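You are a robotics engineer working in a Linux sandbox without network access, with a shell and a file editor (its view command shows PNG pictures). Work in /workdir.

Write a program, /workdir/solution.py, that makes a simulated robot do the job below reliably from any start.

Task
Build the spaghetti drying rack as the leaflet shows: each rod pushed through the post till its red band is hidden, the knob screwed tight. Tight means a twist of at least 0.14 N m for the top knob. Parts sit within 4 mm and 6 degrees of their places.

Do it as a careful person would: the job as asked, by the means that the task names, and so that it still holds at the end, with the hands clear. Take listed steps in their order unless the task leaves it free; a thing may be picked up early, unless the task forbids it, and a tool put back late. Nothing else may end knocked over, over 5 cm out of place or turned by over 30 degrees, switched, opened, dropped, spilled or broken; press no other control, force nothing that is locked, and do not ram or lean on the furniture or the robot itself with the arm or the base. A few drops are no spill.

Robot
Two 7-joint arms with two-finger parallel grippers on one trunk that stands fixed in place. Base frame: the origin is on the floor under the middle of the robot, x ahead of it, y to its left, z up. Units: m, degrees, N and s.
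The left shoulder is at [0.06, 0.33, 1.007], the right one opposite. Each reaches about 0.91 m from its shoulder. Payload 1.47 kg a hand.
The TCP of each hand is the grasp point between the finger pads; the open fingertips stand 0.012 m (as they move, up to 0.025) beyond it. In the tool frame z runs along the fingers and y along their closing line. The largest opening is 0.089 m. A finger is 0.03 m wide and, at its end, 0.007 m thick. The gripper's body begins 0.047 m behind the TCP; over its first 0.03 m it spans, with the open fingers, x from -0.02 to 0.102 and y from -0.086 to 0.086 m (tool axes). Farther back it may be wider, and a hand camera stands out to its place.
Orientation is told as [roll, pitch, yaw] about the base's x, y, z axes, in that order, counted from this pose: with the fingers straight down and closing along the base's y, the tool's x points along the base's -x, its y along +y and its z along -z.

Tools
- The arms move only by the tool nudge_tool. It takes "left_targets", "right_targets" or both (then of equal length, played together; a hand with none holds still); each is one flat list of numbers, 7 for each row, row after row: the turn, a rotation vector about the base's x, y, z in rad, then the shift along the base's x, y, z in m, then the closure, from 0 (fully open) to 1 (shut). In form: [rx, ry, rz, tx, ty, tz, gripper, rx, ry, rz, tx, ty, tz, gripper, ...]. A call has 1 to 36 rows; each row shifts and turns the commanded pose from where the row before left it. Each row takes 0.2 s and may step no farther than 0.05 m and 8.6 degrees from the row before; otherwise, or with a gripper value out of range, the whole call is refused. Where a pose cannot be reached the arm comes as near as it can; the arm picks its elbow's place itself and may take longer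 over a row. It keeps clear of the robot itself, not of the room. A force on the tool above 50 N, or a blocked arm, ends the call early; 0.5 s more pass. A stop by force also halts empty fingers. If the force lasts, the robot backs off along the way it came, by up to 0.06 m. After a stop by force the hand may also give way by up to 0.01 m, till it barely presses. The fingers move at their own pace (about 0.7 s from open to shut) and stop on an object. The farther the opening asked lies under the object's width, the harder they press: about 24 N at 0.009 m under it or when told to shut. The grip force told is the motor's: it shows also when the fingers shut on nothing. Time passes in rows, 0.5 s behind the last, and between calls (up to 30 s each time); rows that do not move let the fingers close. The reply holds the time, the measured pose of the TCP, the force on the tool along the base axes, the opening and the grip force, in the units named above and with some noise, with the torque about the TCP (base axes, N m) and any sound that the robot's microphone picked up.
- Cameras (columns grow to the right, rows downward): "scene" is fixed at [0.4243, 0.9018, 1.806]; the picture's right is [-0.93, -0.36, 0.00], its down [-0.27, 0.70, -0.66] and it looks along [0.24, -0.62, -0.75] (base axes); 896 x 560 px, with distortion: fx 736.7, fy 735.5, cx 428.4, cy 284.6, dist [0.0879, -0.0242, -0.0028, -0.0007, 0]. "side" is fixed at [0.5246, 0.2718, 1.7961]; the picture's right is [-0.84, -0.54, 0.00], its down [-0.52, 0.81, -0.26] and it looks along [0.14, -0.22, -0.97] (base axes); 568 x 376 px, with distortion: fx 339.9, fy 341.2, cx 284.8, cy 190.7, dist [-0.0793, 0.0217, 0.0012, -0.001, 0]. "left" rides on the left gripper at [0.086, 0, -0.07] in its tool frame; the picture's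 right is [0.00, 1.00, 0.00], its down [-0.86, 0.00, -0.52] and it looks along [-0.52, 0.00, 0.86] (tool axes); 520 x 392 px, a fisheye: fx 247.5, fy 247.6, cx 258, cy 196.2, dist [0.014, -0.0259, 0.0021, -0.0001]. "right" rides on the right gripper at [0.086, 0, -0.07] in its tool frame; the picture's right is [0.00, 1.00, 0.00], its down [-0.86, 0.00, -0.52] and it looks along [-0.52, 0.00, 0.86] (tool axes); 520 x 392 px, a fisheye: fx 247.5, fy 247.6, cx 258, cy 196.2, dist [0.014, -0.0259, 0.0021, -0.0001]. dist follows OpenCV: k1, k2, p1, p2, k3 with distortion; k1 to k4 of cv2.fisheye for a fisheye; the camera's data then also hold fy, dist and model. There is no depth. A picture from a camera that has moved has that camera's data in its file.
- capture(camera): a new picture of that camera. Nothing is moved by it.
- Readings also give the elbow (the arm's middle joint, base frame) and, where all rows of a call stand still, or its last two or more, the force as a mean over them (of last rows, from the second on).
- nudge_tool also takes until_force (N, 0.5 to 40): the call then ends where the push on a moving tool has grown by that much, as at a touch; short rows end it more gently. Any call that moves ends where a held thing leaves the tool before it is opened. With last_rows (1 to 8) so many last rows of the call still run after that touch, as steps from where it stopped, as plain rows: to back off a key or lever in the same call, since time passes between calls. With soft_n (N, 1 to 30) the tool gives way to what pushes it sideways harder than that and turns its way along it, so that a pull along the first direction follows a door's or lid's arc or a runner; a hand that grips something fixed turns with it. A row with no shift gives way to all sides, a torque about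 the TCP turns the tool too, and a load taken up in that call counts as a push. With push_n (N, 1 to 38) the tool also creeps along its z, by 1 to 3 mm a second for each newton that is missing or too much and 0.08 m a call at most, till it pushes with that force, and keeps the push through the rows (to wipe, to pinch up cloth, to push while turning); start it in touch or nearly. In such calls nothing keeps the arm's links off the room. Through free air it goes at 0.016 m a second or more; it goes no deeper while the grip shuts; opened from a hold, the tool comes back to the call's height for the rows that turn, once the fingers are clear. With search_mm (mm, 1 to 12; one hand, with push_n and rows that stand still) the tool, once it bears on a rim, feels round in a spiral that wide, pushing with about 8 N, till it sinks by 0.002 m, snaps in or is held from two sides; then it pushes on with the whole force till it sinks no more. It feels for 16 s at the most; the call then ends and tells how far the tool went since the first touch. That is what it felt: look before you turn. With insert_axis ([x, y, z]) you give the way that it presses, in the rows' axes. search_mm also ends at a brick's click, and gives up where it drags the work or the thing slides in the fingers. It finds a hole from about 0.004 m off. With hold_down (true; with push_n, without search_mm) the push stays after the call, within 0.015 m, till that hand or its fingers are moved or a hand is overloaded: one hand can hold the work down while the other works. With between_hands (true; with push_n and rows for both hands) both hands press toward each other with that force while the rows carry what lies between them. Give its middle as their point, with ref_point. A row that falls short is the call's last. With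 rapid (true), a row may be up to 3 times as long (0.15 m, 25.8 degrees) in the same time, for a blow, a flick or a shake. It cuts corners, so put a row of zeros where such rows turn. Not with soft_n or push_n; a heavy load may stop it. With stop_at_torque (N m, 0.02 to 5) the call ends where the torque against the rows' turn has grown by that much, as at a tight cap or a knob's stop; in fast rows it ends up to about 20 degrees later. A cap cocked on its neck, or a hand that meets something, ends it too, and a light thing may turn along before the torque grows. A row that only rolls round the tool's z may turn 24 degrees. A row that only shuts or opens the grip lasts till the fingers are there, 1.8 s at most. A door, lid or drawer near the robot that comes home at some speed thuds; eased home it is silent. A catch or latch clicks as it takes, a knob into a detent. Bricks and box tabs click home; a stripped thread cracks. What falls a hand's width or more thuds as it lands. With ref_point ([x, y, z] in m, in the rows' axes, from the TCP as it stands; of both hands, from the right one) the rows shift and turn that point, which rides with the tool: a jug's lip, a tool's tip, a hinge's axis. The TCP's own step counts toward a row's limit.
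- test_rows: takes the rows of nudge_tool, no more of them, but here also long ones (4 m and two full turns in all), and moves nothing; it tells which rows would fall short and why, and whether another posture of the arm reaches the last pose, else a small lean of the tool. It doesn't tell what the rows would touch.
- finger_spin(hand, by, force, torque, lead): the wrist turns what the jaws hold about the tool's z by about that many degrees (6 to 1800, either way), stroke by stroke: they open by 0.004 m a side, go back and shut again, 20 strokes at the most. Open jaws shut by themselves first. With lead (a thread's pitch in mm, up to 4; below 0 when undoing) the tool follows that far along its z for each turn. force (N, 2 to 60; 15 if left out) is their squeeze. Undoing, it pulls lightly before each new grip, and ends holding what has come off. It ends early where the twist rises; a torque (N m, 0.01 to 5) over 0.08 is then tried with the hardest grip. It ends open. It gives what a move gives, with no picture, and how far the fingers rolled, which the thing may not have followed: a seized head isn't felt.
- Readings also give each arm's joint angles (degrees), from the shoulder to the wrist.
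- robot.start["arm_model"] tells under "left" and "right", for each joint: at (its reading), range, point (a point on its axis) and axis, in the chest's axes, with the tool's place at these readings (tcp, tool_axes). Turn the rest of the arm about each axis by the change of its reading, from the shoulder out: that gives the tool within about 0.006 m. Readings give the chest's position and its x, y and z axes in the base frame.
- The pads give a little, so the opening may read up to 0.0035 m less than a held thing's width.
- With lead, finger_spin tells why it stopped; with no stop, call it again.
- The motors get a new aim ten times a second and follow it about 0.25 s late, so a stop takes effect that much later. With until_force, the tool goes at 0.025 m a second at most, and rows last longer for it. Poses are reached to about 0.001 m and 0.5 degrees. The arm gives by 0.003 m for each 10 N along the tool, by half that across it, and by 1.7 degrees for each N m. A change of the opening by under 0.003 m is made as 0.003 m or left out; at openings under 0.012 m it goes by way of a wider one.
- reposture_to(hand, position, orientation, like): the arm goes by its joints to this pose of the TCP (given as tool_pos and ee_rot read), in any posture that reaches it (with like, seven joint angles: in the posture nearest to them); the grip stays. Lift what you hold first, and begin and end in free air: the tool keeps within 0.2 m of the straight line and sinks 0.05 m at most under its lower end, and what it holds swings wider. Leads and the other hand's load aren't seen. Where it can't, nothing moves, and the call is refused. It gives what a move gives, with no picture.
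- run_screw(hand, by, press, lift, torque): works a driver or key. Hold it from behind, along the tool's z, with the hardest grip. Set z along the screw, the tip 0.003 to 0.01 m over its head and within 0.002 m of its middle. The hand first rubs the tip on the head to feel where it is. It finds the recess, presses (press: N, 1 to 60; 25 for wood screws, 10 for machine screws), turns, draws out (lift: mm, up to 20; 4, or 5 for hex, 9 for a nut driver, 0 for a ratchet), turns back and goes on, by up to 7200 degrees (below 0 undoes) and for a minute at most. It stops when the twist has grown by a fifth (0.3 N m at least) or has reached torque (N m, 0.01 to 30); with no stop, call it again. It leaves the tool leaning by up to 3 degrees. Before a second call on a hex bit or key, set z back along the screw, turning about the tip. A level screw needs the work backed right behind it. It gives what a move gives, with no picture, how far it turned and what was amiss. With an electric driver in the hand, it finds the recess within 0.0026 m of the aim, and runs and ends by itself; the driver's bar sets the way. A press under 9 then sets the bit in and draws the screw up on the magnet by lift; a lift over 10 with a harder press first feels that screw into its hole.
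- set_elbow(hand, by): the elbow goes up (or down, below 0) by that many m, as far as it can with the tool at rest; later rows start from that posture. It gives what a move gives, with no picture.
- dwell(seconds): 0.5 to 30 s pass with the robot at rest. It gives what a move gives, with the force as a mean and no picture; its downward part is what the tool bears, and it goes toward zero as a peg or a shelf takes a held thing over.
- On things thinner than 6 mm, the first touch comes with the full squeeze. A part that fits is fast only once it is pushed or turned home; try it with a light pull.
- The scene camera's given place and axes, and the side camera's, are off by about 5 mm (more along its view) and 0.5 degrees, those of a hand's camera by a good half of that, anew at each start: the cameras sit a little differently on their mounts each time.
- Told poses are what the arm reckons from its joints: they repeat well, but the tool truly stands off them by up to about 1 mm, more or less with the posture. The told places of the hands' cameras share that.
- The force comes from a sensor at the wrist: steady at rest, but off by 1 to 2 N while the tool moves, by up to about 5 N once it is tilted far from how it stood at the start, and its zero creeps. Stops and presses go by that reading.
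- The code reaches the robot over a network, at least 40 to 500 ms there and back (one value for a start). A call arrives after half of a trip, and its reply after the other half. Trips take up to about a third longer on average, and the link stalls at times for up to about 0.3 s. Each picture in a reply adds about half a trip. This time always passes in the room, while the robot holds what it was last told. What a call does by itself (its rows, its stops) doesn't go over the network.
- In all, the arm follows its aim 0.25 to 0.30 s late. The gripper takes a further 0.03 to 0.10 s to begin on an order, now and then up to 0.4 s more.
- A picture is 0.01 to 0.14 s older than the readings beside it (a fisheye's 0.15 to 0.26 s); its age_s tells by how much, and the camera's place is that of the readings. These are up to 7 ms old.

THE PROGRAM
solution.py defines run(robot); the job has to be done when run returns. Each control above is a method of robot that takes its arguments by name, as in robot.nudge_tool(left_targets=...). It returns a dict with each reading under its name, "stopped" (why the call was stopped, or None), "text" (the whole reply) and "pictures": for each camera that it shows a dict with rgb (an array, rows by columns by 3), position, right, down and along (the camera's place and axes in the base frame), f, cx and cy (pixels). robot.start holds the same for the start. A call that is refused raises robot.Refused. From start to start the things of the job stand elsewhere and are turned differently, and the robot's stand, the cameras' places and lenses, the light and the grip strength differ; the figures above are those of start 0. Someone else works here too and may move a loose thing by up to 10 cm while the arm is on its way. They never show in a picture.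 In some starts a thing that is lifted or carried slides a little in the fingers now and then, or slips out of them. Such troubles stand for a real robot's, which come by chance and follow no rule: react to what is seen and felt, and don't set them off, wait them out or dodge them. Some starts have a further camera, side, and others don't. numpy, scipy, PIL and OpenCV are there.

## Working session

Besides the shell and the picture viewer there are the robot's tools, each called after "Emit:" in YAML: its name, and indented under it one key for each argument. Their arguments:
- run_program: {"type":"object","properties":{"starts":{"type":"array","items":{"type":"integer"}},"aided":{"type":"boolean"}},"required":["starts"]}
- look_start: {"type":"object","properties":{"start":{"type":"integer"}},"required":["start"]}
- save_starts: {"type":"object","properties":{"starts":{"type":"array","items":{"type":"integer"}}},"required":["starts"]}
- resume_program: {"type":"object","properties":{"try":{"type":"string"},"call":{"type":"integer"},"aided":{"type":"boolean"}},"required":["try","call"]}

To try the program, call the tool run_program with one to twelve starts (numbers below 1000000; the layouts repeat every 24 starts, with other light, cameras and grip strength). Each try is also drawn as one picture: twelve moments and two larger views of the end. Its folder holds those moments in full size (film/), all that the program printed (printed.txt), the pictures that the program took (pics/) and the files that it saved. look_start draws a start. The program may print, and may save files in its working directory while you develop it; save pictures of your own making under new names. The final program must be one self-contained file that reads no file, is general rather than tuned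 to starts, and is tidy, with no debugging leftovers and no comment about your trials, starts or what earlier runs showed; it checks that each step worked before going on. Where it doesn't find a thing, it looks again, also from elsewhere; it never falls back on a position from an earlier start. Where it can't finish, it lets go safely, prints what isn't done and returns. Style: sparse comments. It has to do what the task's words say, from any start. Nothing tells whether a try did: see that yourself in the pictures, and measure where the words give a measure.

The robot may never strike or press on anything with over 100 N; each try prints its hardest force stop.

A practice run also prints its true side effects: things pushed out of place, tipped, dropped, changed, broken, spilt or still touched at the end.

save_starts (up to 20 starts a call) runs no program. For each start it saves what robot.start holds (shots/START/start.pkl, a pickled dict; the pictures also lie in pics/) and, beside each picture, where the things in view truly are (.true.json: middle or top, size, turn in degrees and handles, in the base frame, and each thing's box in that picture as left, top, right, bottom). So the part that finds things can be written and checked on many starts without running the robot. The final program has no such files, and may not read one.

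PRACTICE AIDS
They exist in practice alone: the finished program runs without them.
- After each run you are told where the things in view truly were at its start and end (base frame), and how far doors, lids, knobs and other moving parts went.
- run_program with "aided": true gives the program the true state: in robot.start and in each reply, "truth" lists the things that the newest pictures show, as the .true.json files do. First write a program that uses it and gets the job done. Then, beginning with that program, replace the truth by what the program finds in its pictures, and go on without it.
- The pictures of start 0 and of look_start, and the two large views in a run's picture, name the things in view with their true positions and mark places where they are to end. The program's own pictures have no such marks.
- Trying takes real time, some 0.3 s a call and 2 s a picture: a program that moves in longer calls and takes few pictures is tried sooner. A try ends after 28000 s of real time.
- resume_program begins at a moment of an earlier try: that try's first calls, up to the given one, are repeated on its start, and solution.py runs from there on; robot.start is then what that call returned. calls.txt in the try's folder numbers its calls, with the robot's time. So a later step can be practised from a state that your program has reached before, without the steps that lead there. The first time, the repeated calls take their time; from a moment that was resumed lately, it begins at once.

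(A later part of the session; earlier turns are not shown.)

```bash
cd /workdir; wc -l src/*.py; cat /tmp/p1.py; cat dev/mk.sh; cat dev/devtail.py; cat src/e_arm.py
```

```text
  107 src/a_geom.py
  263 src/b_shapes.py
  192 src/c_fit.py
  206 src/d_find.py
  174 src/e_arm.py
  368 src/f_work.py
  745 src/g_job.py
 2055 total
import re
def sub(f,a,b):
    s=open(f).read(); assert s.count(a)==1,(f,a,s.count(a)); open(f,'w').write(s.replace(a,b))
def between(f,a,b,new):
    s=open(f).read(); i=s.index(a); j=s.index(b,i); open(f,'w').write(s[:i]+new+s[j:])
#!/bin/sh
# mk.sh [extra files]: builds solution.py from src + extras
cd /workdir; cat src/*.py dev/devtail.py > dev/S.py
if [ $# -gt 0 ]; then cat dev/S.py "$@" > solution.py; else cat src/*.py > solution.py; fi

# ======== dev helpers
import pickle, time, os
np.set_printoptions(precision=4, suppress=True, linewidth=170)
def draw(view, bodies, name, others=(), sc=2):
    im = cv2.resize(view.rgb[:, :, ::-1], None, fx=sc, fy=sc, interpolation=cv2.INTER_CUBIC)
    cam = view.pose
    solids = view.solids + [(b.world(view.tools) @ at, half) for b in list(bodies)+list(others) for at, half in b.shape.solids]
    for b in bodies:
        w = b.world(view.tools); e = b.shape.edges(apply(inv(w), cam[:3, 3])); P = apply(w, e[:, :3]); h = hidden(P, cam[:3, 3], solids)
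        for u, hh in zip(view.project(P), h):
            if not hh and abs(u).max()<3000:
                c=np.round(u * sc + (sc-1)/2).astype(int)
                if sc>1: cv2.circle(im, tuple(c), 1, (255, 255, 0), -1)
                elif 0<=c[0]<im.shape[1] and 0<=c[1]<im.shape[0]: im[c[1],c[0]]=(255,255,0)
    if name: cv2.imwrite(name, im)
    return im
def desc(T):
    return f"p{np.round(T[:3,3]*1000,1)} xaz{azimuth(T[:3,0]):.1f} z{np.round(T[:3,2],3)}"
def rel(T):
    v=untwist(T); return f"{np.round(v[:3]*1000,1)}mm {np.round(np.degrees(v[3:]),1)}deg"
def st(A,h,t=''):
    r=A.reading; print(f"{t} t{r['time_s']} {r[h+'_tool_pos']} {r[h+'_ee_rot']} F{r[h+'_contact_force']} T{r[h+'_wrist_torque']} w{r[h+'_width']} g{r[h+'_gripper_force']}", 'STOP' if A.stopped else '')
_look=Arms.look; _call=Arms.call; _n=[0,0]
def look(self,camera):
    r=self.robot.capture(camera=camera); _n[0]+=1; _n[1]+=1; self.truth=r.get('truth')
    v=View(camera, r['pictures'][camera], self.tools(), {h: self.width(h) for h in HANDS}, self.mounts); v.n=_n[0]
    pickle.dump(dict(camera=camera,pic=r['pictures'][camera],tools=v.tools,widths=v.widths,truth=self.truth,mounts=dict(self.mounts)),open(f'v{_n[0]:03d}.pkl','wb'))
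    return v
def call(self,control,**kw):
    _n[1]+=1
    r=_call(self,control,**kw)
    extra=[l for l in self.text.split('\n') if not l.startswith(('left_','right_','chest','time_s')) and 'joints allow' not in l and 'stops so far' not in l and l!=self.stopped and l.strip()]
    if (self.stopped and "as much as was asked" not in self.stopped) or extra: print(f"  [call {_n[1]} {control} t{self.reading['time_s']}]",self.stopped or "",extra or "",*[np.round(self.reading[h+"_joint angles"]).astype(int).tolist() for h in HANDS if "reach" in self.text and h+"_targets" in kw])
    return r
Arms.look=look; Arms.call=call
def loadv(f,mounts=None):
    o=pickle.load(open(f,'rb')); v=View(o['camera'],o['pic'],o['tools'],o['widths'],o['mounts'] if mounts is None else mounts); v.truth=o['truth']; return v
def tru(A,name):
    return [t for t in (A.truth or []) if t['name']==name and 'centre' in t]
def trs(A,*names):
    print('   truth',[(t['name'],t['centre'],t.get('yaw'),t.get('tilt')) for n in names for t in tru(A,n)])
def terr(b,truth,tools):
    n={'feet':'lower foot','post':'rack post','rod':'drying rod','knob':'top knob'}.get(b.shape.name,b.shape.name)
    c=apply(b.world(tools),(0,0,b.shape.middle)); T=[t for t in truth or [] if t['name']==n and 'centre' in t]
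    if not T: return '?'
    return np.round(min((c-t['centre'] for t in T),key=norm)*1e3).astype(int).tolist()
_play=Arms.play; _feel=Arms.feel; _ch=Workshop.check_hold; _fr=Job.fit_rack; _rf=Workshop.refit; _cs=Job.choose_site
def feel(self,hand,way,force,step=.004):
    a=self.tool(hand); r=_feel(self,hand,way,force,step); print(f'  feel {hand} {norm(way)*1e3:.0f} went {norm((self.tool(hand)-a)[:3,3])*1e3:.1f} {r} F{self.force(hand)}'); return r
def ch(self,body,views=None):
    old=body.pose
    try: _ch(self,body,views)
    finally: print(f'  v{_n[0]} hold {body.shape.name} {body.score:.2f} moved {rel(inv(body.pivot())@inv(old)@body.pose@body.pivot())} err {terr(body,self.truth,self.tools())} w{self.width(body.hand)}')
def fr(self,views,reach=3):
    old=[b.pose for b in (self.base,self.post) if b]
    try: _fr(self,views,reach)
    finally: print(f'  v{_n[0]} rack',*[f'{b.score:.2f} {rel(inv(o)@b.pose)} err {terr(b,self.truth,self.tools())};' for b,o in zip((self.base,self.post),old)], f'tilt {angle(self.post.axis,EZ):.1f}' if self.post else '')
def rf(self,views,body,**k):
    old=body.pose
    try: _rf(self,views,body,**k)
    finally: print(f'  v{_n[0]} refit {body.shape.name} {body.score:.2f} {rel(inv(old)@body.pose)} err {terr(body,self.truth,self.tools())}')
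def cs(self):
    _cs(self); print('  site',self.site,'room',self.room([b for b in self.loose if isinstance(b.shape,(LowerFoot,Knob))])[0][tuple(np.round((self.site-GRID[0,0])[:2]/CELL).astype(int))])
Arms.feel=feel; Workshop.check_hold=ch; Job.fit_rack=fr; Workshop.refit=rf; Job.choose_site=cs
_sv=Job.survey
def sv(self,thorough):
    try: _sv(self,thorough)
    finally: print(f'  v{_n[0]} survey',[(b.shape.name[:3],round(b.score,2),terr(b,self.truth,self.tools())) for b in self.bodies if b.shape.name!='rod' or b.score<.8], 'rods',sum(b.shape.name=='rod' for b in self.loose))
Job.survey=sv
import builtins,sys,traceback
_run=run
def run(robot):
    log=open('log.txt','w'); pr=builtins.print; g=globals()
    g['print']=lambda *a,**k:(pr(*a,**k,file=log),log.flush())
    t=time.time()
    try: _run(robot)
    except Exception: print(traceback.format_exc()[-900:])
    print('real',round(time.time()-t)); 
    pr(open('log.txt').read().strip().split('\n')[-2][:200])
_ns=Job.next_step; _bo=band_offset; _sp=Job.spin_rack; _ka=knob_at; _dn=Workshop.draw_near; _so=stud_offset; _mr=Job.measure_rods; _gh=Workshop.go_home; _rp=Arms.repose; _cr=Job.centre_rod; _br=Job.bring; _tr=threaded_rods
def pack(b): return b and (type(b.shape).__name__, getattr(b.shape,'rods',None), getattr(b.shape,'seated',None), b.pose, b.hand)
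def unpack(t): return t and Body(Post(t[1],t[2]) if t[0]=='Post' else globals()[t[0]](), t[3], t[4])
KEEP='mounts aim closure came_from table table_edge bare site tight checks_due lift lost'.split()
def ns(self):
    r=_ns(self); print('STEP',r[0],self.reading['time_s'],'call',_n[1])
    if self.bare is not None:
        pickle.dump(dict({k:getattr(self,k) for k in KEEP},loose=[pack(b) for b in self.loose],rack=[pack(b) for b in (self.base,self.post,self.knob)],start={k:v for k,v in self.robot.start.items() if k not in('pictures','truth')}),open(f"s{self.reading['time_s']:.0f}.pkl",'wb'))
    return r
def restore(robot,path):
    S=pickle.load(open(path,'rb')); now=dict(robot.start)
    for k,v in S['start'].items(): robot.start.setdefault(k,v)
    J=Job(robot)
    for k in KEEP: setattr(J,k,S.get(k,getattr(J,k)))
    J.table_edge=GRID[(J.bare[:, abs(GRID[0, :, 1]) < 0.4].mean(1) > 0.5).argmax(), 0, 0]
    J.loose=[unpack(t) for t in S['loose']]; J.base,J.post,J.knob=[unpack(t) for t in S['rack']]; J.built=[b for b in (J.base,J.post,J.knob) if b]
    return J
def true_offs(J):
    T=[t for t in J.truth or [] if 'centre' in t]; p=[t for t in T if t['name']=='rack post']; o=[]
    for k in range(J.post.shape.filled if p else 0):
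        h=J.post.pose@hole_frame(k); c=[np.array(t['centre']) for t in T if t['name']=='drying rod' and abs(t['centre'][2]-h[2,3])<.009]
        o.append(round(float((c[0]-p[0]['centre']-J.post.axis*(h[2,3]-p[0]['centre'][2]))@h[:3,2]*1e3),1) if c else None)
    return o
def band_offset(*a):
    r=_bo(*a); print(f'  band {r*1e3:.0f}'); return r
def stud_offset(view,*a):
    r=_so(view,*a); print(f'    stud {view.camera} {np.round(r*1e3,1)}'); return r
def threaded_rods(view,post,known):
    r=_tr(view,post,known); print(f'    v{view.n} rods',*[f'{apply(inv(post.pose@hole_frame(k)),b.at)[2]*1e3:.1f}' if b else '-' for k,b in enumerate(r)]); return r
def mr(self):
    try: _mr(self)
    finally: print('  offs',np.round(np.array(self.post.shape.rods)*1e3,1),'true',true_offs(self))
def cr(self,k,a):
    print('  centre',k+1); _cr(self,k,a)
def sp(self,d,lift=0):
    a=azimuth(self.post.pose[:3,0])
    try: return _sp(self,d,lift)
    finally: print(f'  spin {d:.0f} lift {lift} -> {wrap(azimuth(self.post.pose[:3,0])-a):.0f}; hand {azimuth(self.aim[LEFT][:3,0]):.0f}')
def knob_at(*a):
    r=_ka(*a); print(f'  knob_at {r.score:.2f} mid {np.round(r.middle,3)} axis {np.round(r.axis,2)}'); return r
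def dn(self,body):
    print('  draw_near',body.shape.name,np.round(body.middle,3)); return _dn(self,body)
def br(self,body,*a):
    print('  bring',body.shape.name,np.round(body.middle,3),round(azimuth(body.axis))); return _br(self,body,*a)
def rp(self,hand,goal):
    j=self.joints(hand); r=_rp(self,hand,goal); print('  repose',hand,r,j.astype(int).tolist(),self.joints(hand).astype(int).tolist()); return r
Job.next_step=ns; Job.spin_rack=sp; Workshop.draw_near=dn; Job.measure_rods=mr; Job.centre_rod=cr; Job.bring=br; Arms.repose=rp

# ---------------------------------------------------------------- arms

HANDS = LEFT, RIGHT = 'left', 'right'
FINGERS_DOWN = np.diag([-1.0, 1.0, -1.0])
OPEN = 0.089
EASY_POSTURES = np.array([(45, -45, -37, 140, -40, 45, 20), (-135, 45, 143, 140, -40, 45, 20)])


class Chain:
    """One arm's kinematics, for telling what it can reach."""

    def __init__(self, start, hand):
        model = start['arm_model'][hand]
        chest = frame(start['chest position'], Rotation.from_matrix(np.array(start['chest axes']).T).as_matrix())
        self.at, self.limits = np.radians(model['at']), np.radians(model['range'])
        self.points, self.axes = apply(chest, model['point']), unit(np.array(model['axis']) @ chest[:3, :3].T)
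        self.tool = chest @ frame(model['tcp'], Rotation.from_matrix(np.array(model['tool_axes']).T).as_matrix())
        self.shoulder, self.roll_sense = self.points[0], self.axes[6] @ self.tool[:3, 2]

    def forward(self, joints):
        turns = Rotation.from_rotvec(self.axes * (joints - self.at)[:, None]).as_matrix()
        pose, points, axes = np.eye(4), [], []
        for point, axis, rot in zip(self.points, self.axes, turns):
            points.append(apply(pose, point)), axes.append(pose[:3, :3] @ axis)
            pose = pose @ frame(point - rot @ point, rot)
        return pose @ self.tool, np.array(points), np.array(axes)

    def descend(self, goal, joints, rounds=60):
        joints = np.array(joints, float)
        for _ in range(rounds):
            tool, points, axes = self.forward(joints)
            error = step_between(tool, goal) * (1, 1, 1, 0.3, 0.3, 0.3)
            slopes = np.vstack([np.cross(axes, tool[:3, 3] - points).T, 0.3 * axes.T])
            inverse = slopes.T @ inv(slopes @ slopes.T + 1e-4 * np.eye(6))
            relax = -joints * (0, 0, 0.4, 0, 0.02, 0, 0)
            change = inverse @ error + relax - inverse @ (slopes @ relax)
            joints = np.clip(joints + change * min(1, 0.3 / max(abs(change).max(), 1e-9)),
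                             self.limits[:, 0] + 0.05, self.limits[:, 1] - 0.05)
            if abs(change).max() < 2e-3:
                break
        return joints if norm(error) < 0.002 else None

    def reaches(self, goal):
        wrist = apply(goal, (0, 0, -0.247)) - self.shoulder
        sign = self.axes[0, 2]
        facing = sign * np.radians(azimuth(wrist))
        level = hand_at((0, 0, 0), azimuth(wrist), angle(goal[:3, 2], -EZ))
        roll = sign * np.arctan2(level[:3, 1] @ goal[:3, 0], level[:3, 0] @ goal[:3, 0])
        for side, bend in ((0, 0.9), (0, -0.9), (1.2, 0.9), (-1.2, 0.9)):
            joints = self.descend(goal, (facing, 0.4, 0, 1.6, side, bend, np.clip(roll - side, -2.9, 2.9)))
            if joints is not None and abs(joints[4]) < 2.4:
                return True
        return False


class Arms:
    """Moves the hands and takes pictures."""

    def __init__(self, robot):
        self.robot, self.reading = robot, dict(robot.start)
        self.mounts = {camera: np.zeros(6) for camera in (*HANDS, 'scene')}
        self.chains = {h: Chain(robot.start, h) for h in HANDS}
        self.aim = {h: self.tool(h) for h in HANDS}
        self.closure = {h: 0.0 for h in HANDS}
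        self.stopped, self.text = None, ''

    def tool(self, hand):
        rot = Rotation.from_euler('xyz', self.reading[hand + '_ee_rot'], degrees=True).as_matrix()
        return frame(self.reading[hand + '_tool_pos'], rot @ FINGERS_DOWN)

    def tools(self):
        return {h: self.tool(h) for h in HANDS}

    def width(self, hand):
        return self.reading[hand + '_width']

    def force(self, hand):
        return np.array(self.reading[hand + '_contact_force'])

    def joints(self, hand):
        return np.array(self.reading[hand + '_joint angles'])

    def strained(self, hand):
        return (abs(self.joints(hand)[::2]) > (155, 155, 110, 120)).any()

    def call(self, control, **arguments):
        reply = getattr(self.robot, control)(**arguments)
        self.reading.update(reply)
        self.stopped, self.text = reply.get('stopped'), reply.get('text', '')
        return reply

    def look(self, camera):
        picture = self.robot.capture(camera=camera)['pictures'][camera]
        return View(camera, picture, self.tools(), {h: self.width(h) for h in HANDS}, self.mounts)

    def rows(self, hand, poses):
        steps = [step_between(a, b) for a, b in zip([self.aim[hand]] + poses, poses)]
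        return {hand + '_targets': [float(x) for step in steps for x in (*step[3:], *step[:3], self.closure[hand])]}

    def can_follow(self, hand, goals):
        return 'fall short' not in self.robot.test_rows(**self.rows(hand, list(goals)))['text']

    def play(self, hand, poses, **options):
        """Sends poses as rows; False if the call ended early."""
        for i in range(0, len(poses), 36):
            self.call('nudge_tool', **self.rows(hand, poses[i:i + 36]), **options)
            early = self.stopped or 'out of reach' in self.text
            self.aim[hand] = self.tool(hand) if early or 'push_n' in options else poses[i:i + 36][-1]
            if early:
                return False
        return True

    def move(self, hand, *goals, speed=0.2):
        """Straight lines through the goals, easing in and out; False if stopped on the way."""
        poses, last = [], self.aim[hand]
        for goal in goals:
            step = step_between(last, goal)
            n = int(np.ceil(1.5 * max(norm(step[:3]) / (0.2 * speed), np.degrees(norm(step[3:])) / 8.4, 1e-3)))
            t = np.arange(1, n + 1) / n
            poses += [stepped(last, step * s) for s in t * t * (3 - 2 * t)]
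            last = goal
        return self.play(hand, poses + [last, last])

    def go(self, hand, *goals, speed=0.2):
        """A move through free air that has to arrive."""
        if not self.move(hand, *goals, speed=speed):
            raise Failed(f'the {hand} hand did not arrive ({self.stopped or "out of reach"})')
        miss = step_between(self.tool(hand), goals[-1])
        if (norm(miss[:3]) > 0.002 or norm(miss[3:]) > 0.012) and norm(self.force(hand)) < 6:
            self.aim[hand] = self.tool(hand)
            self.move(hand, goals[-1], speed=speed)

    def home_in(self, hand, goal, point=(0, 0, 0), within=0.0004, free=None):
        """Works round the arm's dead band until a point of the tool frame is at its place."""
        for _ in range(8):
            miss = apply(goal, point) - apply(self.tool(hand), point)
            if free is not None:
                miss -= free * (miss @ free)
            if norm(miss) < within:
                break
            aim = frame(0.6 * miss) @ self.aim[hand]
            away = frame(0.003 * (-goal[:3, 2] if free is None else -free)) @ aim
            self.play(hand, [away, aim, aim, aim])

    def feel(self, hand, way, force, step=0.004):
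        """Moves along way until a touch; True if there was one."""
        n = int(np.ceil(norm(way) / step))
        poses = [frame(np.asarray(way) * i / n) @ self.aim[hand] for i in range(1, n + 1)]
        return not self.play(hand, poses, until_force=force)

    def push_to(self, hand, miss):
        """Shifts the hand until miss(), the shift that is still wanted, has all but gone."""
        for _ in range(4):
            if norm(miss()) > 0.0006 and self.feel(hand, miss(), 15, step=0.005):
                return

    def grip(self, hand, width=0.0):
        self.closure[hand] = float(np.clip(1 - width / OPEN, 0, 1))
        self.play(hand, [self.aim[hand]])
        return self.width(hand)

    def repose(self, hand, goal):
        """Goes to the goal by the joints, in a posture far from their ends; False if there is no such way."""
        angles = Rotation.from_matrix(goal[:3, :3] @ FINGERS_DOWN).as_euler('xyz', degrees=True)
        for like in sorted(EASY_POSTURES, key=lambda joints: norm(joints - self.joints(hand))):
            try:
                self.call('reposture_to', hand=hand, position=goal[:3, 3].tolist(), orientation=angles.tolist(),
                          like=like.tolist())
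            except self.robot.Refused:
                continue
            self.aim[hand] = self.tool(hand) if self.stopped else goal
            return not self.stopped
        return False
```

```bash
cd /workdir; cat src/f_work.py
```

```text
# ---------------------------------------------------------------- looking round, picking and placing

HOME = {LEFT: hand_at((0.47, 0.33, 1.07), -10, 42), RIGHT: hand_at((0.47, -0.30, 1.07), 10, 42)}
SIDES = (0, 55), (-55, 15), (55, 15), (-35, 50), (35, 50), (0, 10), (-70, 55), (70, 55)
ALOFT, BOARD_H = 1.27, 0.03
LATTICE = np.mgrid[-1:1:3j, -1:1:5j, -1:1:9j].reshape(3, -1).T
SWEEP = np.hypot(FOOT_L, FOOT_W) / 2
HELD, SLID = give((1.5, 1, 1.5), (0.7, 3, 0.7)), give((8, 2, 8), (2, 15, 2))


def other_hand(hand):
    return RIGHT if hand == LEFT else LEFT


def between(a, b):
    """Poses on the straight way from a to b."""
    step = step_between(a, b)
    n = int(max(norm(step[:3]) / 0.015, norm(step[3:]) / 0.08)) + 1
    return [stepped(a, step * i / n) for i in range(1, n + 1)]


def at_height(pose, z):
    return frame((*pose[:2, 3], max(z, pose[2, 3])), pose[:3, :3])


def resting_give(body):
    """How far a fit may move a loose part."""
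    if isinstance(body.shape, Knob):
        return give(4, 0.1) if abs(body.axis[2]) > 0.7 else give(3, (8, 8, 0.1))
    if isinstance(body.shape, Post):
        return give(3, (1, 2, 8))
    return give(3, (1, 2, 0.1)) if isinstance(body.shape, Rod) else give(3, (0.3, 1, 3))


class Workshop(Arms):
    """Knows where the parts are, and moves them without touching others."""

    def __init__(self, robot):
        super().__init__(robot)
        self.loose, self.built, self.lost, self.came_from = [], [], [], {}
        self.table, self.table_edge, self.bare, self.site = 0.0, 0.0, None, None

    @property
    def bodies(self):
        return self.built + self.loose

    def parts(self, kind):
        return [body for body in self.loose if isinstance(body.shape, kind)]

    def gaps(self, hand, pose, width=None, ignore=()):
        """The room that the hand and its load would have at that pose to each solid, the table first."""
        tools, other = {**self.tools(), hand: pose}, other_hand(hand)
        moving = placed(pose, gripper_solids(width or self.width(hand)) + [HAND_CAMERA])
        moving += solids_of([b for b in self.bodies if b.hand == hand], tools)
        fixed = [box((0.7, 0, self.table - 0.5), (1, 1, 0.5))]
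        fixed += placed(tools[other], gripper_solids(self.width(other)) + [HAND_CAMERA])
        return gaps(moving, fixed + solids_of([b for b in self.bodies if b.hand != hand and b not in ignore], tools))

    def clearance(self, hand, pose, width=None, ignore=()):
        return self.gaps(hand, pose, width, ignore).min()

    def fits(self, hand, pose, width, ignore=()):
        """Whether the hand is clear at that pose, also of the boards and whatever else lies on the table."""
        solids = placed(pose, gripper_solids(width)[:2] + [HAND_CAMERA])
        points = np.vstack([apply(at, LATTICE * half) for at, half in solids])
        low = points[(points[:, 2] < self.table + BOARD_H) & (points[:, 0] > self.table_edge + 0.012)]
        cells = np.clip(np.round((low - GRID[0, 0])[:, :2] / CELL).astype(int), 0, np.array(self.bare.shape) - 1)
        return self.bare[tuple(cells.T)].all() and self.clearance(hand, pose, width, ignore) > 0.0015

    def reaches(self, hand, *poses):
        return all(self.chains[hand].reaches(pose) for pose in poses)

    def routes(self, hand, start, goal):
        yield [goal]
        top, outward = max(start[2, 3], goal[2, 3]), np.sign(HOME[hand][1, 3]) * EY
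        for z in (top, top + 0.04, top + 0.1, top + 0.2):
            over = [at_height(start, z), at_height(goal, z)]
            yield over + [goal]
            for aside in (frame(-0.12 * EX), frame(0.15 * outward - 0.05 * EX)):
                yield [over[0], aside @ stepped(over[0], step_between(*over) / 2), over[1], goal]
            for aside in (frame(0.07 * outward), frame(-0.07 * EX)):
                yield [aside @ start, aside @ over[0], over[1], goal]
                yield [over[0], aside @ over[1], aside @ goal, goal]
                yield [aside @ start, aside @ over[0], aside @ over[1], aside @ goal, goal]
        yield [at_height(start, top), HOME[hand], at_height(goal, top), goal]

    def is_free(self, hand, poses, room, floor=0.0):
        """Whether the hand keeps that much room on the straight ways through the poses, or what it has at the ends."""
        first, last = (self.gaps(hand, pose) for pose in (poses[0], poses[-1]))
        least = np.minimum(room + floor * (np.arange(len(first)) == 0), np.minimum(first, np.maximum(last, 0)) - 0.002)
        return all((self.gaps(hand, pose) >= least).all() for a, b in zip(poses, poses[1:]) for pose in between(a, b))

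    def travel(self, hand, goal):
        """Goes to the goal by the first route that is free and within the arm's reach."""
        start = self.aim[hand]
        for room in (0.015, 0.006, 0.002):
            for route in self.routes(hand, start, goal):
                route = [b for a, b in zip([start] + route, route) if norm(step_between(a, b)) > 1e-6] or [goal]
                if self.is_free(hand, [start] + route, room, floor=0.02) and self.can_follow(hand, route):
                    return self.go(hand, *route, speed=0.24)
        raise Failed(f'no free way for the {hand} hand')

    def approach(self, hand, goal):
        """Takes an empty hand to the goal, by way of its lookout if the arm's posture calls for that."""
        if self.strained(hand):
            self.go_home(hand)
        try:
            self.travel(hand, goal)
        except Failed:
            self.go_home(hand)
            self.travel(hand, goal)

    def withdraw(self, hand):
        """Backs an empty hand away from what is between its fingers."""
        now = self.aim[hand]
        ways = [now @ shift(z=-0.06), shift(z=0.06) @ now, shift(z=0.03) @ now @ shift(z=-0.05), shift(z=0.22) @ now]
        ways.sort(key=lambda way: -round(min(0.004, *(self.clearance(hand, p) for p in between(now, way))), 3))
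        for way in ways:
            if self.clearance(hand, way) > 0.01 and self.is_free(hand, [now, way], 0) and self.can_follow(hand, [way]):
                self.feel(hand, (way - now)[:3, 3], 8, step=0.005)
                return

    def go_home(self, hand):
        """Takes the hand to its lookout, with the joints away from their ends."""
        roll = self.joints(hand)[6] * self.chains[hand].roll_sense
        unwound = self.aim[hand] @ turn(EZ, -0.8 * roll)
        if abs(roll) > 140 and min(self.clearance(hand, pose) for pose in between(self.aim[hand], unwound)) > 0.01:
            self.move(hand, unwound)
        try:
            self.travel(hand, HOME[hand])
        except Failed:
            return self.relax(hand)
        if self.strained(hand):
            self.relax(hand)

    def relax(self, hand):
        """Changes the arm's posture high above everything, since the hand swings wide on that way."""
        up = at_height(self.aim[hand], ALOFT)
        if self.is_free(hand, [self.aim[hand], up], 0.008):
            self.move(hand, up)
        if self.tool(hand)[2, 3] > ALOFT - 0.05:
            self.repose(hand, at_height(HOME[hand], ALOFT))
        self.travel(hand, HOME[hand])

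    def close_views(self, hand, point, count, depth=0.14, sides=SIDES):
        """Pictures of a point from several sides (heading, tilt), as far as the hand gets there."""
        views = []
        for heading, tilt in sides:
            pose = hand_at(point, heading, tilt, depth)
            room = self.gaps(hand, pose)
            if len(views) < count and room.min() > 0.02 and room[0] > 0.04 and self.reaches(hand, pose):
                try:
                    self.travel(hand, pose)
                    views.append(self.look(hand))
                except Failed:
                    continue
        return views

    def find_loose(self, views, shapes):
        """Adds the rods that lie about and those of the parts named that are not known yet."""
        shapes = [shape for shape in shapes if not self.parts(type(shape))]
        hand_views = [view for view in views if view.camera in HANDS][::-1]
        self.loose += find_rods(hand_views, self.table, self.built, self.parts(Rod))
        self.loose += find_bars(views, self.table, [s for s in shapes if not isinstance(s, Knob)], self.bodies)
        knob = any(isinstance(s, Knob) for s in shapes) and find_knob(views, self.table, self.bodies)
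        self.loose += [knob] if knob else []

    def lose(self, body):
        """Forgets a part that is not where it was thought, and notes where to look for it."""
        self.lost.append(apply(body.world(self.tools()), (0, 0, body.shape.middle)))
        self.loose.remove(body)

    def first_look(self):
        """Finds the table and the parts, and how the cameras sit on their mounts."""
        for hand in (RIGHT, LEFT):
            if not self.repose(hand, HOME[hand]):
                self.go_home(hand)
        views, scene = [self.look(hand) for hand in HANDS], self.look('scene')
        self.table, self.loose = part_level(views + [scene]) - FOOT_H, []
        self.find_loose(views, [LowerFoot(), UpperFoot(), Post()])
        for hand in HANDS:
            near = [b.middle for b in self.loose if isinstance(b.shape, Rod) == (hand == RIGHT)]
            if not near:
                raise Failed('the parts are not in sight')
            views += self.close_views(hand, np.minimum(np.mean(near, 0), (0.68, 1, 1)), 3)
            self.go_home(hand)
        for reach in (10, 4):
            fit(views, self.loose, [3 * resting_give(b) for b in self.loose], reach=reach, calibrate=HANDS)
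        self.loose = []
        self.find_loose(views, [LowerFoot(), UpperFoot(), Post(), Knob()])
        fit(views, self.loose, [resting_give(b) for b in self.loose], reach=3, calibrate=HANDS)
        bars = [b for b in self.loose if not isinstance(b.shape, (Rod, Knob))]
        self.table = min((b.middle[2] - b.shape.rests for b in bars), default=self.table)
        for reach in (15, 5):
            fit([scene], self.loose, [give(0.1, 0.01)] * len(self.loose), reach=reach, calibrate=('scene',))
        self.bare = bare_table(views + [scene], self.table)
        for body in self.loose:
            if body.middle[2] - body.shape.rests < self.table + 0.004:
                self.bare |= footprint(body, 0.014)
        self.table_edge = GRID[(self.bare[:, abs(GRID[0, :, 1]) < 0.4].mean(1) > 0.5).argmax(), 0, 0]

    def room(self, ignore=()):
        """For each cell, the distance to the nearest thing on the table, and to the table's front edge."""
        inset = GRID[..., 0] - self.table_edge
        free = self.bare | (inset < 0.012)
        for body in self.bodies:
            if body.hand is None and body not in ignore:
                free = free & ~footprint(body, 0.003)
        return cv2.distanceTransform(free.astype(np.uint8), cv2.DIST_L2, 5) * CELL, inset

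    def spots(self, body, radius, near, offsets=((0, 0, 0),)):
        """Places, the nearest first, at which the table is free that far round each of the offsets."""
        room, inset = self.room([body])
        free = (room > radius) & (inset > 0.0)
        if self.built:
            free &= norm((GRID - self.built[0].at)[..., :2], axis=-1) > SWEEP + radius
        fits = inset > 0.045
        for offset in offsets:
            fits &= np.roll(free, -np.round(np.divide(offset[:2], CELL)).astype(int), (0, 1))
        points = GRID[::6, ::6][fits[::6, ::6]] + self.table * EZ
        return sorted(points, key=lambda point: norm(point[:2] - near[:2]))

    def refit(self, views, body):
        """Corrects a loose part's pose from close pictures; the last one has to show it."""
        fit(views, [body], [resting_give(body)], self.bodies, reach=5)
        fit(views[-1:], [body], [give(0.3, 0.1)], self.bodies, reach=1.5)
        if body.score < 0.6:
            self.lose(body)
            raise Failed(f'the {body.shape.name} is not where it was')

    def check_hold(self, body, views=None):
        """Measures how the part sits in the fingers, which may have changed."""
        views = views or [self.look(body.hand)]
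        if self.width(body.hand) < 0.006:
            raise Failed(f'the {body.shape.name} slipped out')
        slid, others = Body(body.shape, body.pose, body.hand), [b for b in self.bodies if b is not body]
        fit(views, [body], [HELD], others, reach=3)
        fit(views, [slid], [SLID], others, reach=12)
        slide(views, slid, along(body.shape.axis, 0.01 if isinstance(body.shape, Knob) else 0.06), others)
        fit(views, [slid], [SLID], others)
        if slid.score > body.score + 0.06:
            body.pose, body.score = slid.pose, slid.score
        if body.score < 0.45:
            raise Failed(f'the {body.shape.name} does not sit well in the fingers')

    def can_take(self, hand, body, grasp, opening):
        poses = [shift(z=height) @ body.pose @ grasp for height in (0, 0.03, 0.07)]
        above = solids_of([b for b in self.loose if b is not body], self.tools())
        buried = gaps(placed(shift(z=0.014) @ body.pose, body.shape.solids), above).min() < -0.002
        clear = not buried and all(self.fits(hand, pose, opening, [body]) for pose in poses)
        return clear and self.reaches(hand, poses[0], poses[-1])

    def take(self, hand, body, grasp, opening):
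        """Picks a loose part up; grasp is the tool's pose in the part's frame."""
        self.approach(hand, shift(z=0.075) @ body.pose @ grasp)
        self.grip(hand, opening)
        views = [self.look(hand)]
        self.refit(views, body)
        self.go(hand, shift(z=0.035) @ body.pose @ grasp)
        self.refit(views + [self.look(hand)], body)
        goal = body.pose @ grasp
        self.go(hand, shift(z=0.03) @ goal, speed=0.05)
        for _ in range(2):
            self.feel(hand, (0, 0, (goal - self.aim[hand])[2, 3]), 4)
            if self.tool(hand)[2, 3] < goal[2, 3] + 0.004:
                break
        else:
            self.lose(body)
            raise Failed(f'the fingers met something above the {body.shape.name}')
        if not body.shape.grips[0] < self.grip(hand) < body.shape.grips[1]:
            self.grip(hand, opening)
            self.lose(body)
            raise Failed(f'the fingers missed the {body.shape.name}')
        self.came_from[hand] = body.pose, opening
        body.pose, body.hand = inv(self.tool(hand)) @ body.pose, hand
        self.go(hand, shift(z=0.04) @ self.aim[hand], speed=0.1)
        self.check_hold(body)

    def let_go(self, body):
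        hand = body.hand
        body.pose, body.hand = body.world(self.tools()), None
        self.grip(hand, self.came_from.pop(hand)[1])

    def put(self, body, place):
        """Sets a held part down and takes the hand away."""
        hand = body.hand
        self.travel(hand, shift(z=0.04) @ place @ inv(body.pose))
        self.check_hold(body)
        self.go(hand, shift(z=0.008) @ place @ inv(body.pose), speed=0.08)
        self.feel(hand, (0, 0, -0.014), 3, step=0.002)
        if self.width(hand) < 0.006:
            raise Failed(f'the {body.shape.name} slipped out')
        self.let_go(body)
        self.go(hand, shift(z=0.07) @ self.aim[hand], speed=0.12)
        body.pose = frame((*body.at[:2], place[2, 3]), place[:3, :3])

    def can_put(self, hand, body, pose, opening):
        return self.fits(hand, pose, opening, [body]) and self.reaches(hand, pose, shift(z=0.07) @ pose)

    def carry(self, body, options, first=LEFT):
        """Moves a loose part by the first of the options (grasp, opening, places) that a hand can manage."""
        for grasp, opening, places in options:
            for hand in (first, other_hand(first)):
                if self.can_take(hand, body, grasp, opening):
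                    for place in places:
                        if self.can_put(hand, body, place @ grasp, opening):
                            self.make_way(hand)
                            self.take(hand, body, grasp, opening)
                            self.put(body, place)
                            return hand
        self.draw_near(body)
        raise Failed(f'the {body.shape.name} lay out of reach')

    def draw_near(self, body):
        """Hooks the open fingers behind a part and draws it towards the robot."""
        half = FOOT_W / 2 if body.shape.axis is EX else body.shape.rests
        for hand in sorted(HANDS, key=lambda h: norm(body.middle - self.chains[h].shoulder)):
            radial = unit((body.middle - self.chains[hand].shoulder) * (1, 1, 0))
            across = unit(np.cross(EZ, body.axis))
            across *= np.sign(across @ radial)
            for tilt in (30, 42, 55):
                behind = half + 0.008 + 0.016 * np.tan(np.radians(tilt))
                corner = body.middle + behind * across - (body.shape.rests - 0.012) * EZ * (body.shape.rests > 0.012)
                hook = hand_at(corner, azimuth(across), tilt, tip_reach(OPEN)) @ shift(x=0.015)
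                if (self.clearance(hand, hook, OPEN, ignore=[body]) > 0.002
                        and self.reaches(hand, hook, shift(z=0.05) @ hook)):
                    self.make_way(hand)
                    self.grip(hand, OPEN)
                    self.travel(hand, shift(z=0.05) @ hook)
                    self.refit([self.look(hand)], body)
                    if not self.feel(hand, (0, 0, -0.05), 4):
                        self.feel(hand, -0.11 * across, 8, step=0.005)
                        self.go(hand, frame(0.01 * across) @ self.aim[hand], speed=0.05)
                    return self.go(hand, shift(z=0.06) @ self.aim[hand], speed=0.1)

    def make_way(self, hand):
        self.rest(other_hand(hand))

    def rest(self, hand):
        if norm(step_between(self.aim[hand], HOME[hand])) > 0.01 or self.closure[hand]:
            self.free_hand(hand)

    def free_hand(self, hand):
        """Puts back what the hand holds, or lets go of the rack, and takes the hand to its lookout."""
        self.aim[hand] = self.tool(hand)
        for body in [b for b in self.loose if b.hand == hand]:
            if self.width(hand) > 0.006:
                self.put_back(body)
            self.lose(body)
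        if self.closure[hand] == 1:
            self.grip(hand, max(self.width(hand) + 0.022 * (self.width(hand) > 0.015), 0.02))
        if self.table and self.clearance(hand, self.aim[hand]) < 0.02:
            self.withdraw(hand)
        self.go_home(hand)
        self.grip(hand, OPEN)

    def put_back(self, body):
        hand = body.hand
        try:
            if self.clearance(hand, self.aim[hand]) < 0.02:
                self.go(hand, shift(z=0.035) @ self.aim[hand], speed=0.08)
            self.travel(hand, shift(z=0.04) @ self.came_from[hand][0] @ inv(body.pose))
        except Failed:
            self.aim[hand] = self.tool(hand)
        self.feel(hand, (0, 0, self.table - self.aim[hand][2, 3]), 3, step=0.005)
        self.let_go(body)
```

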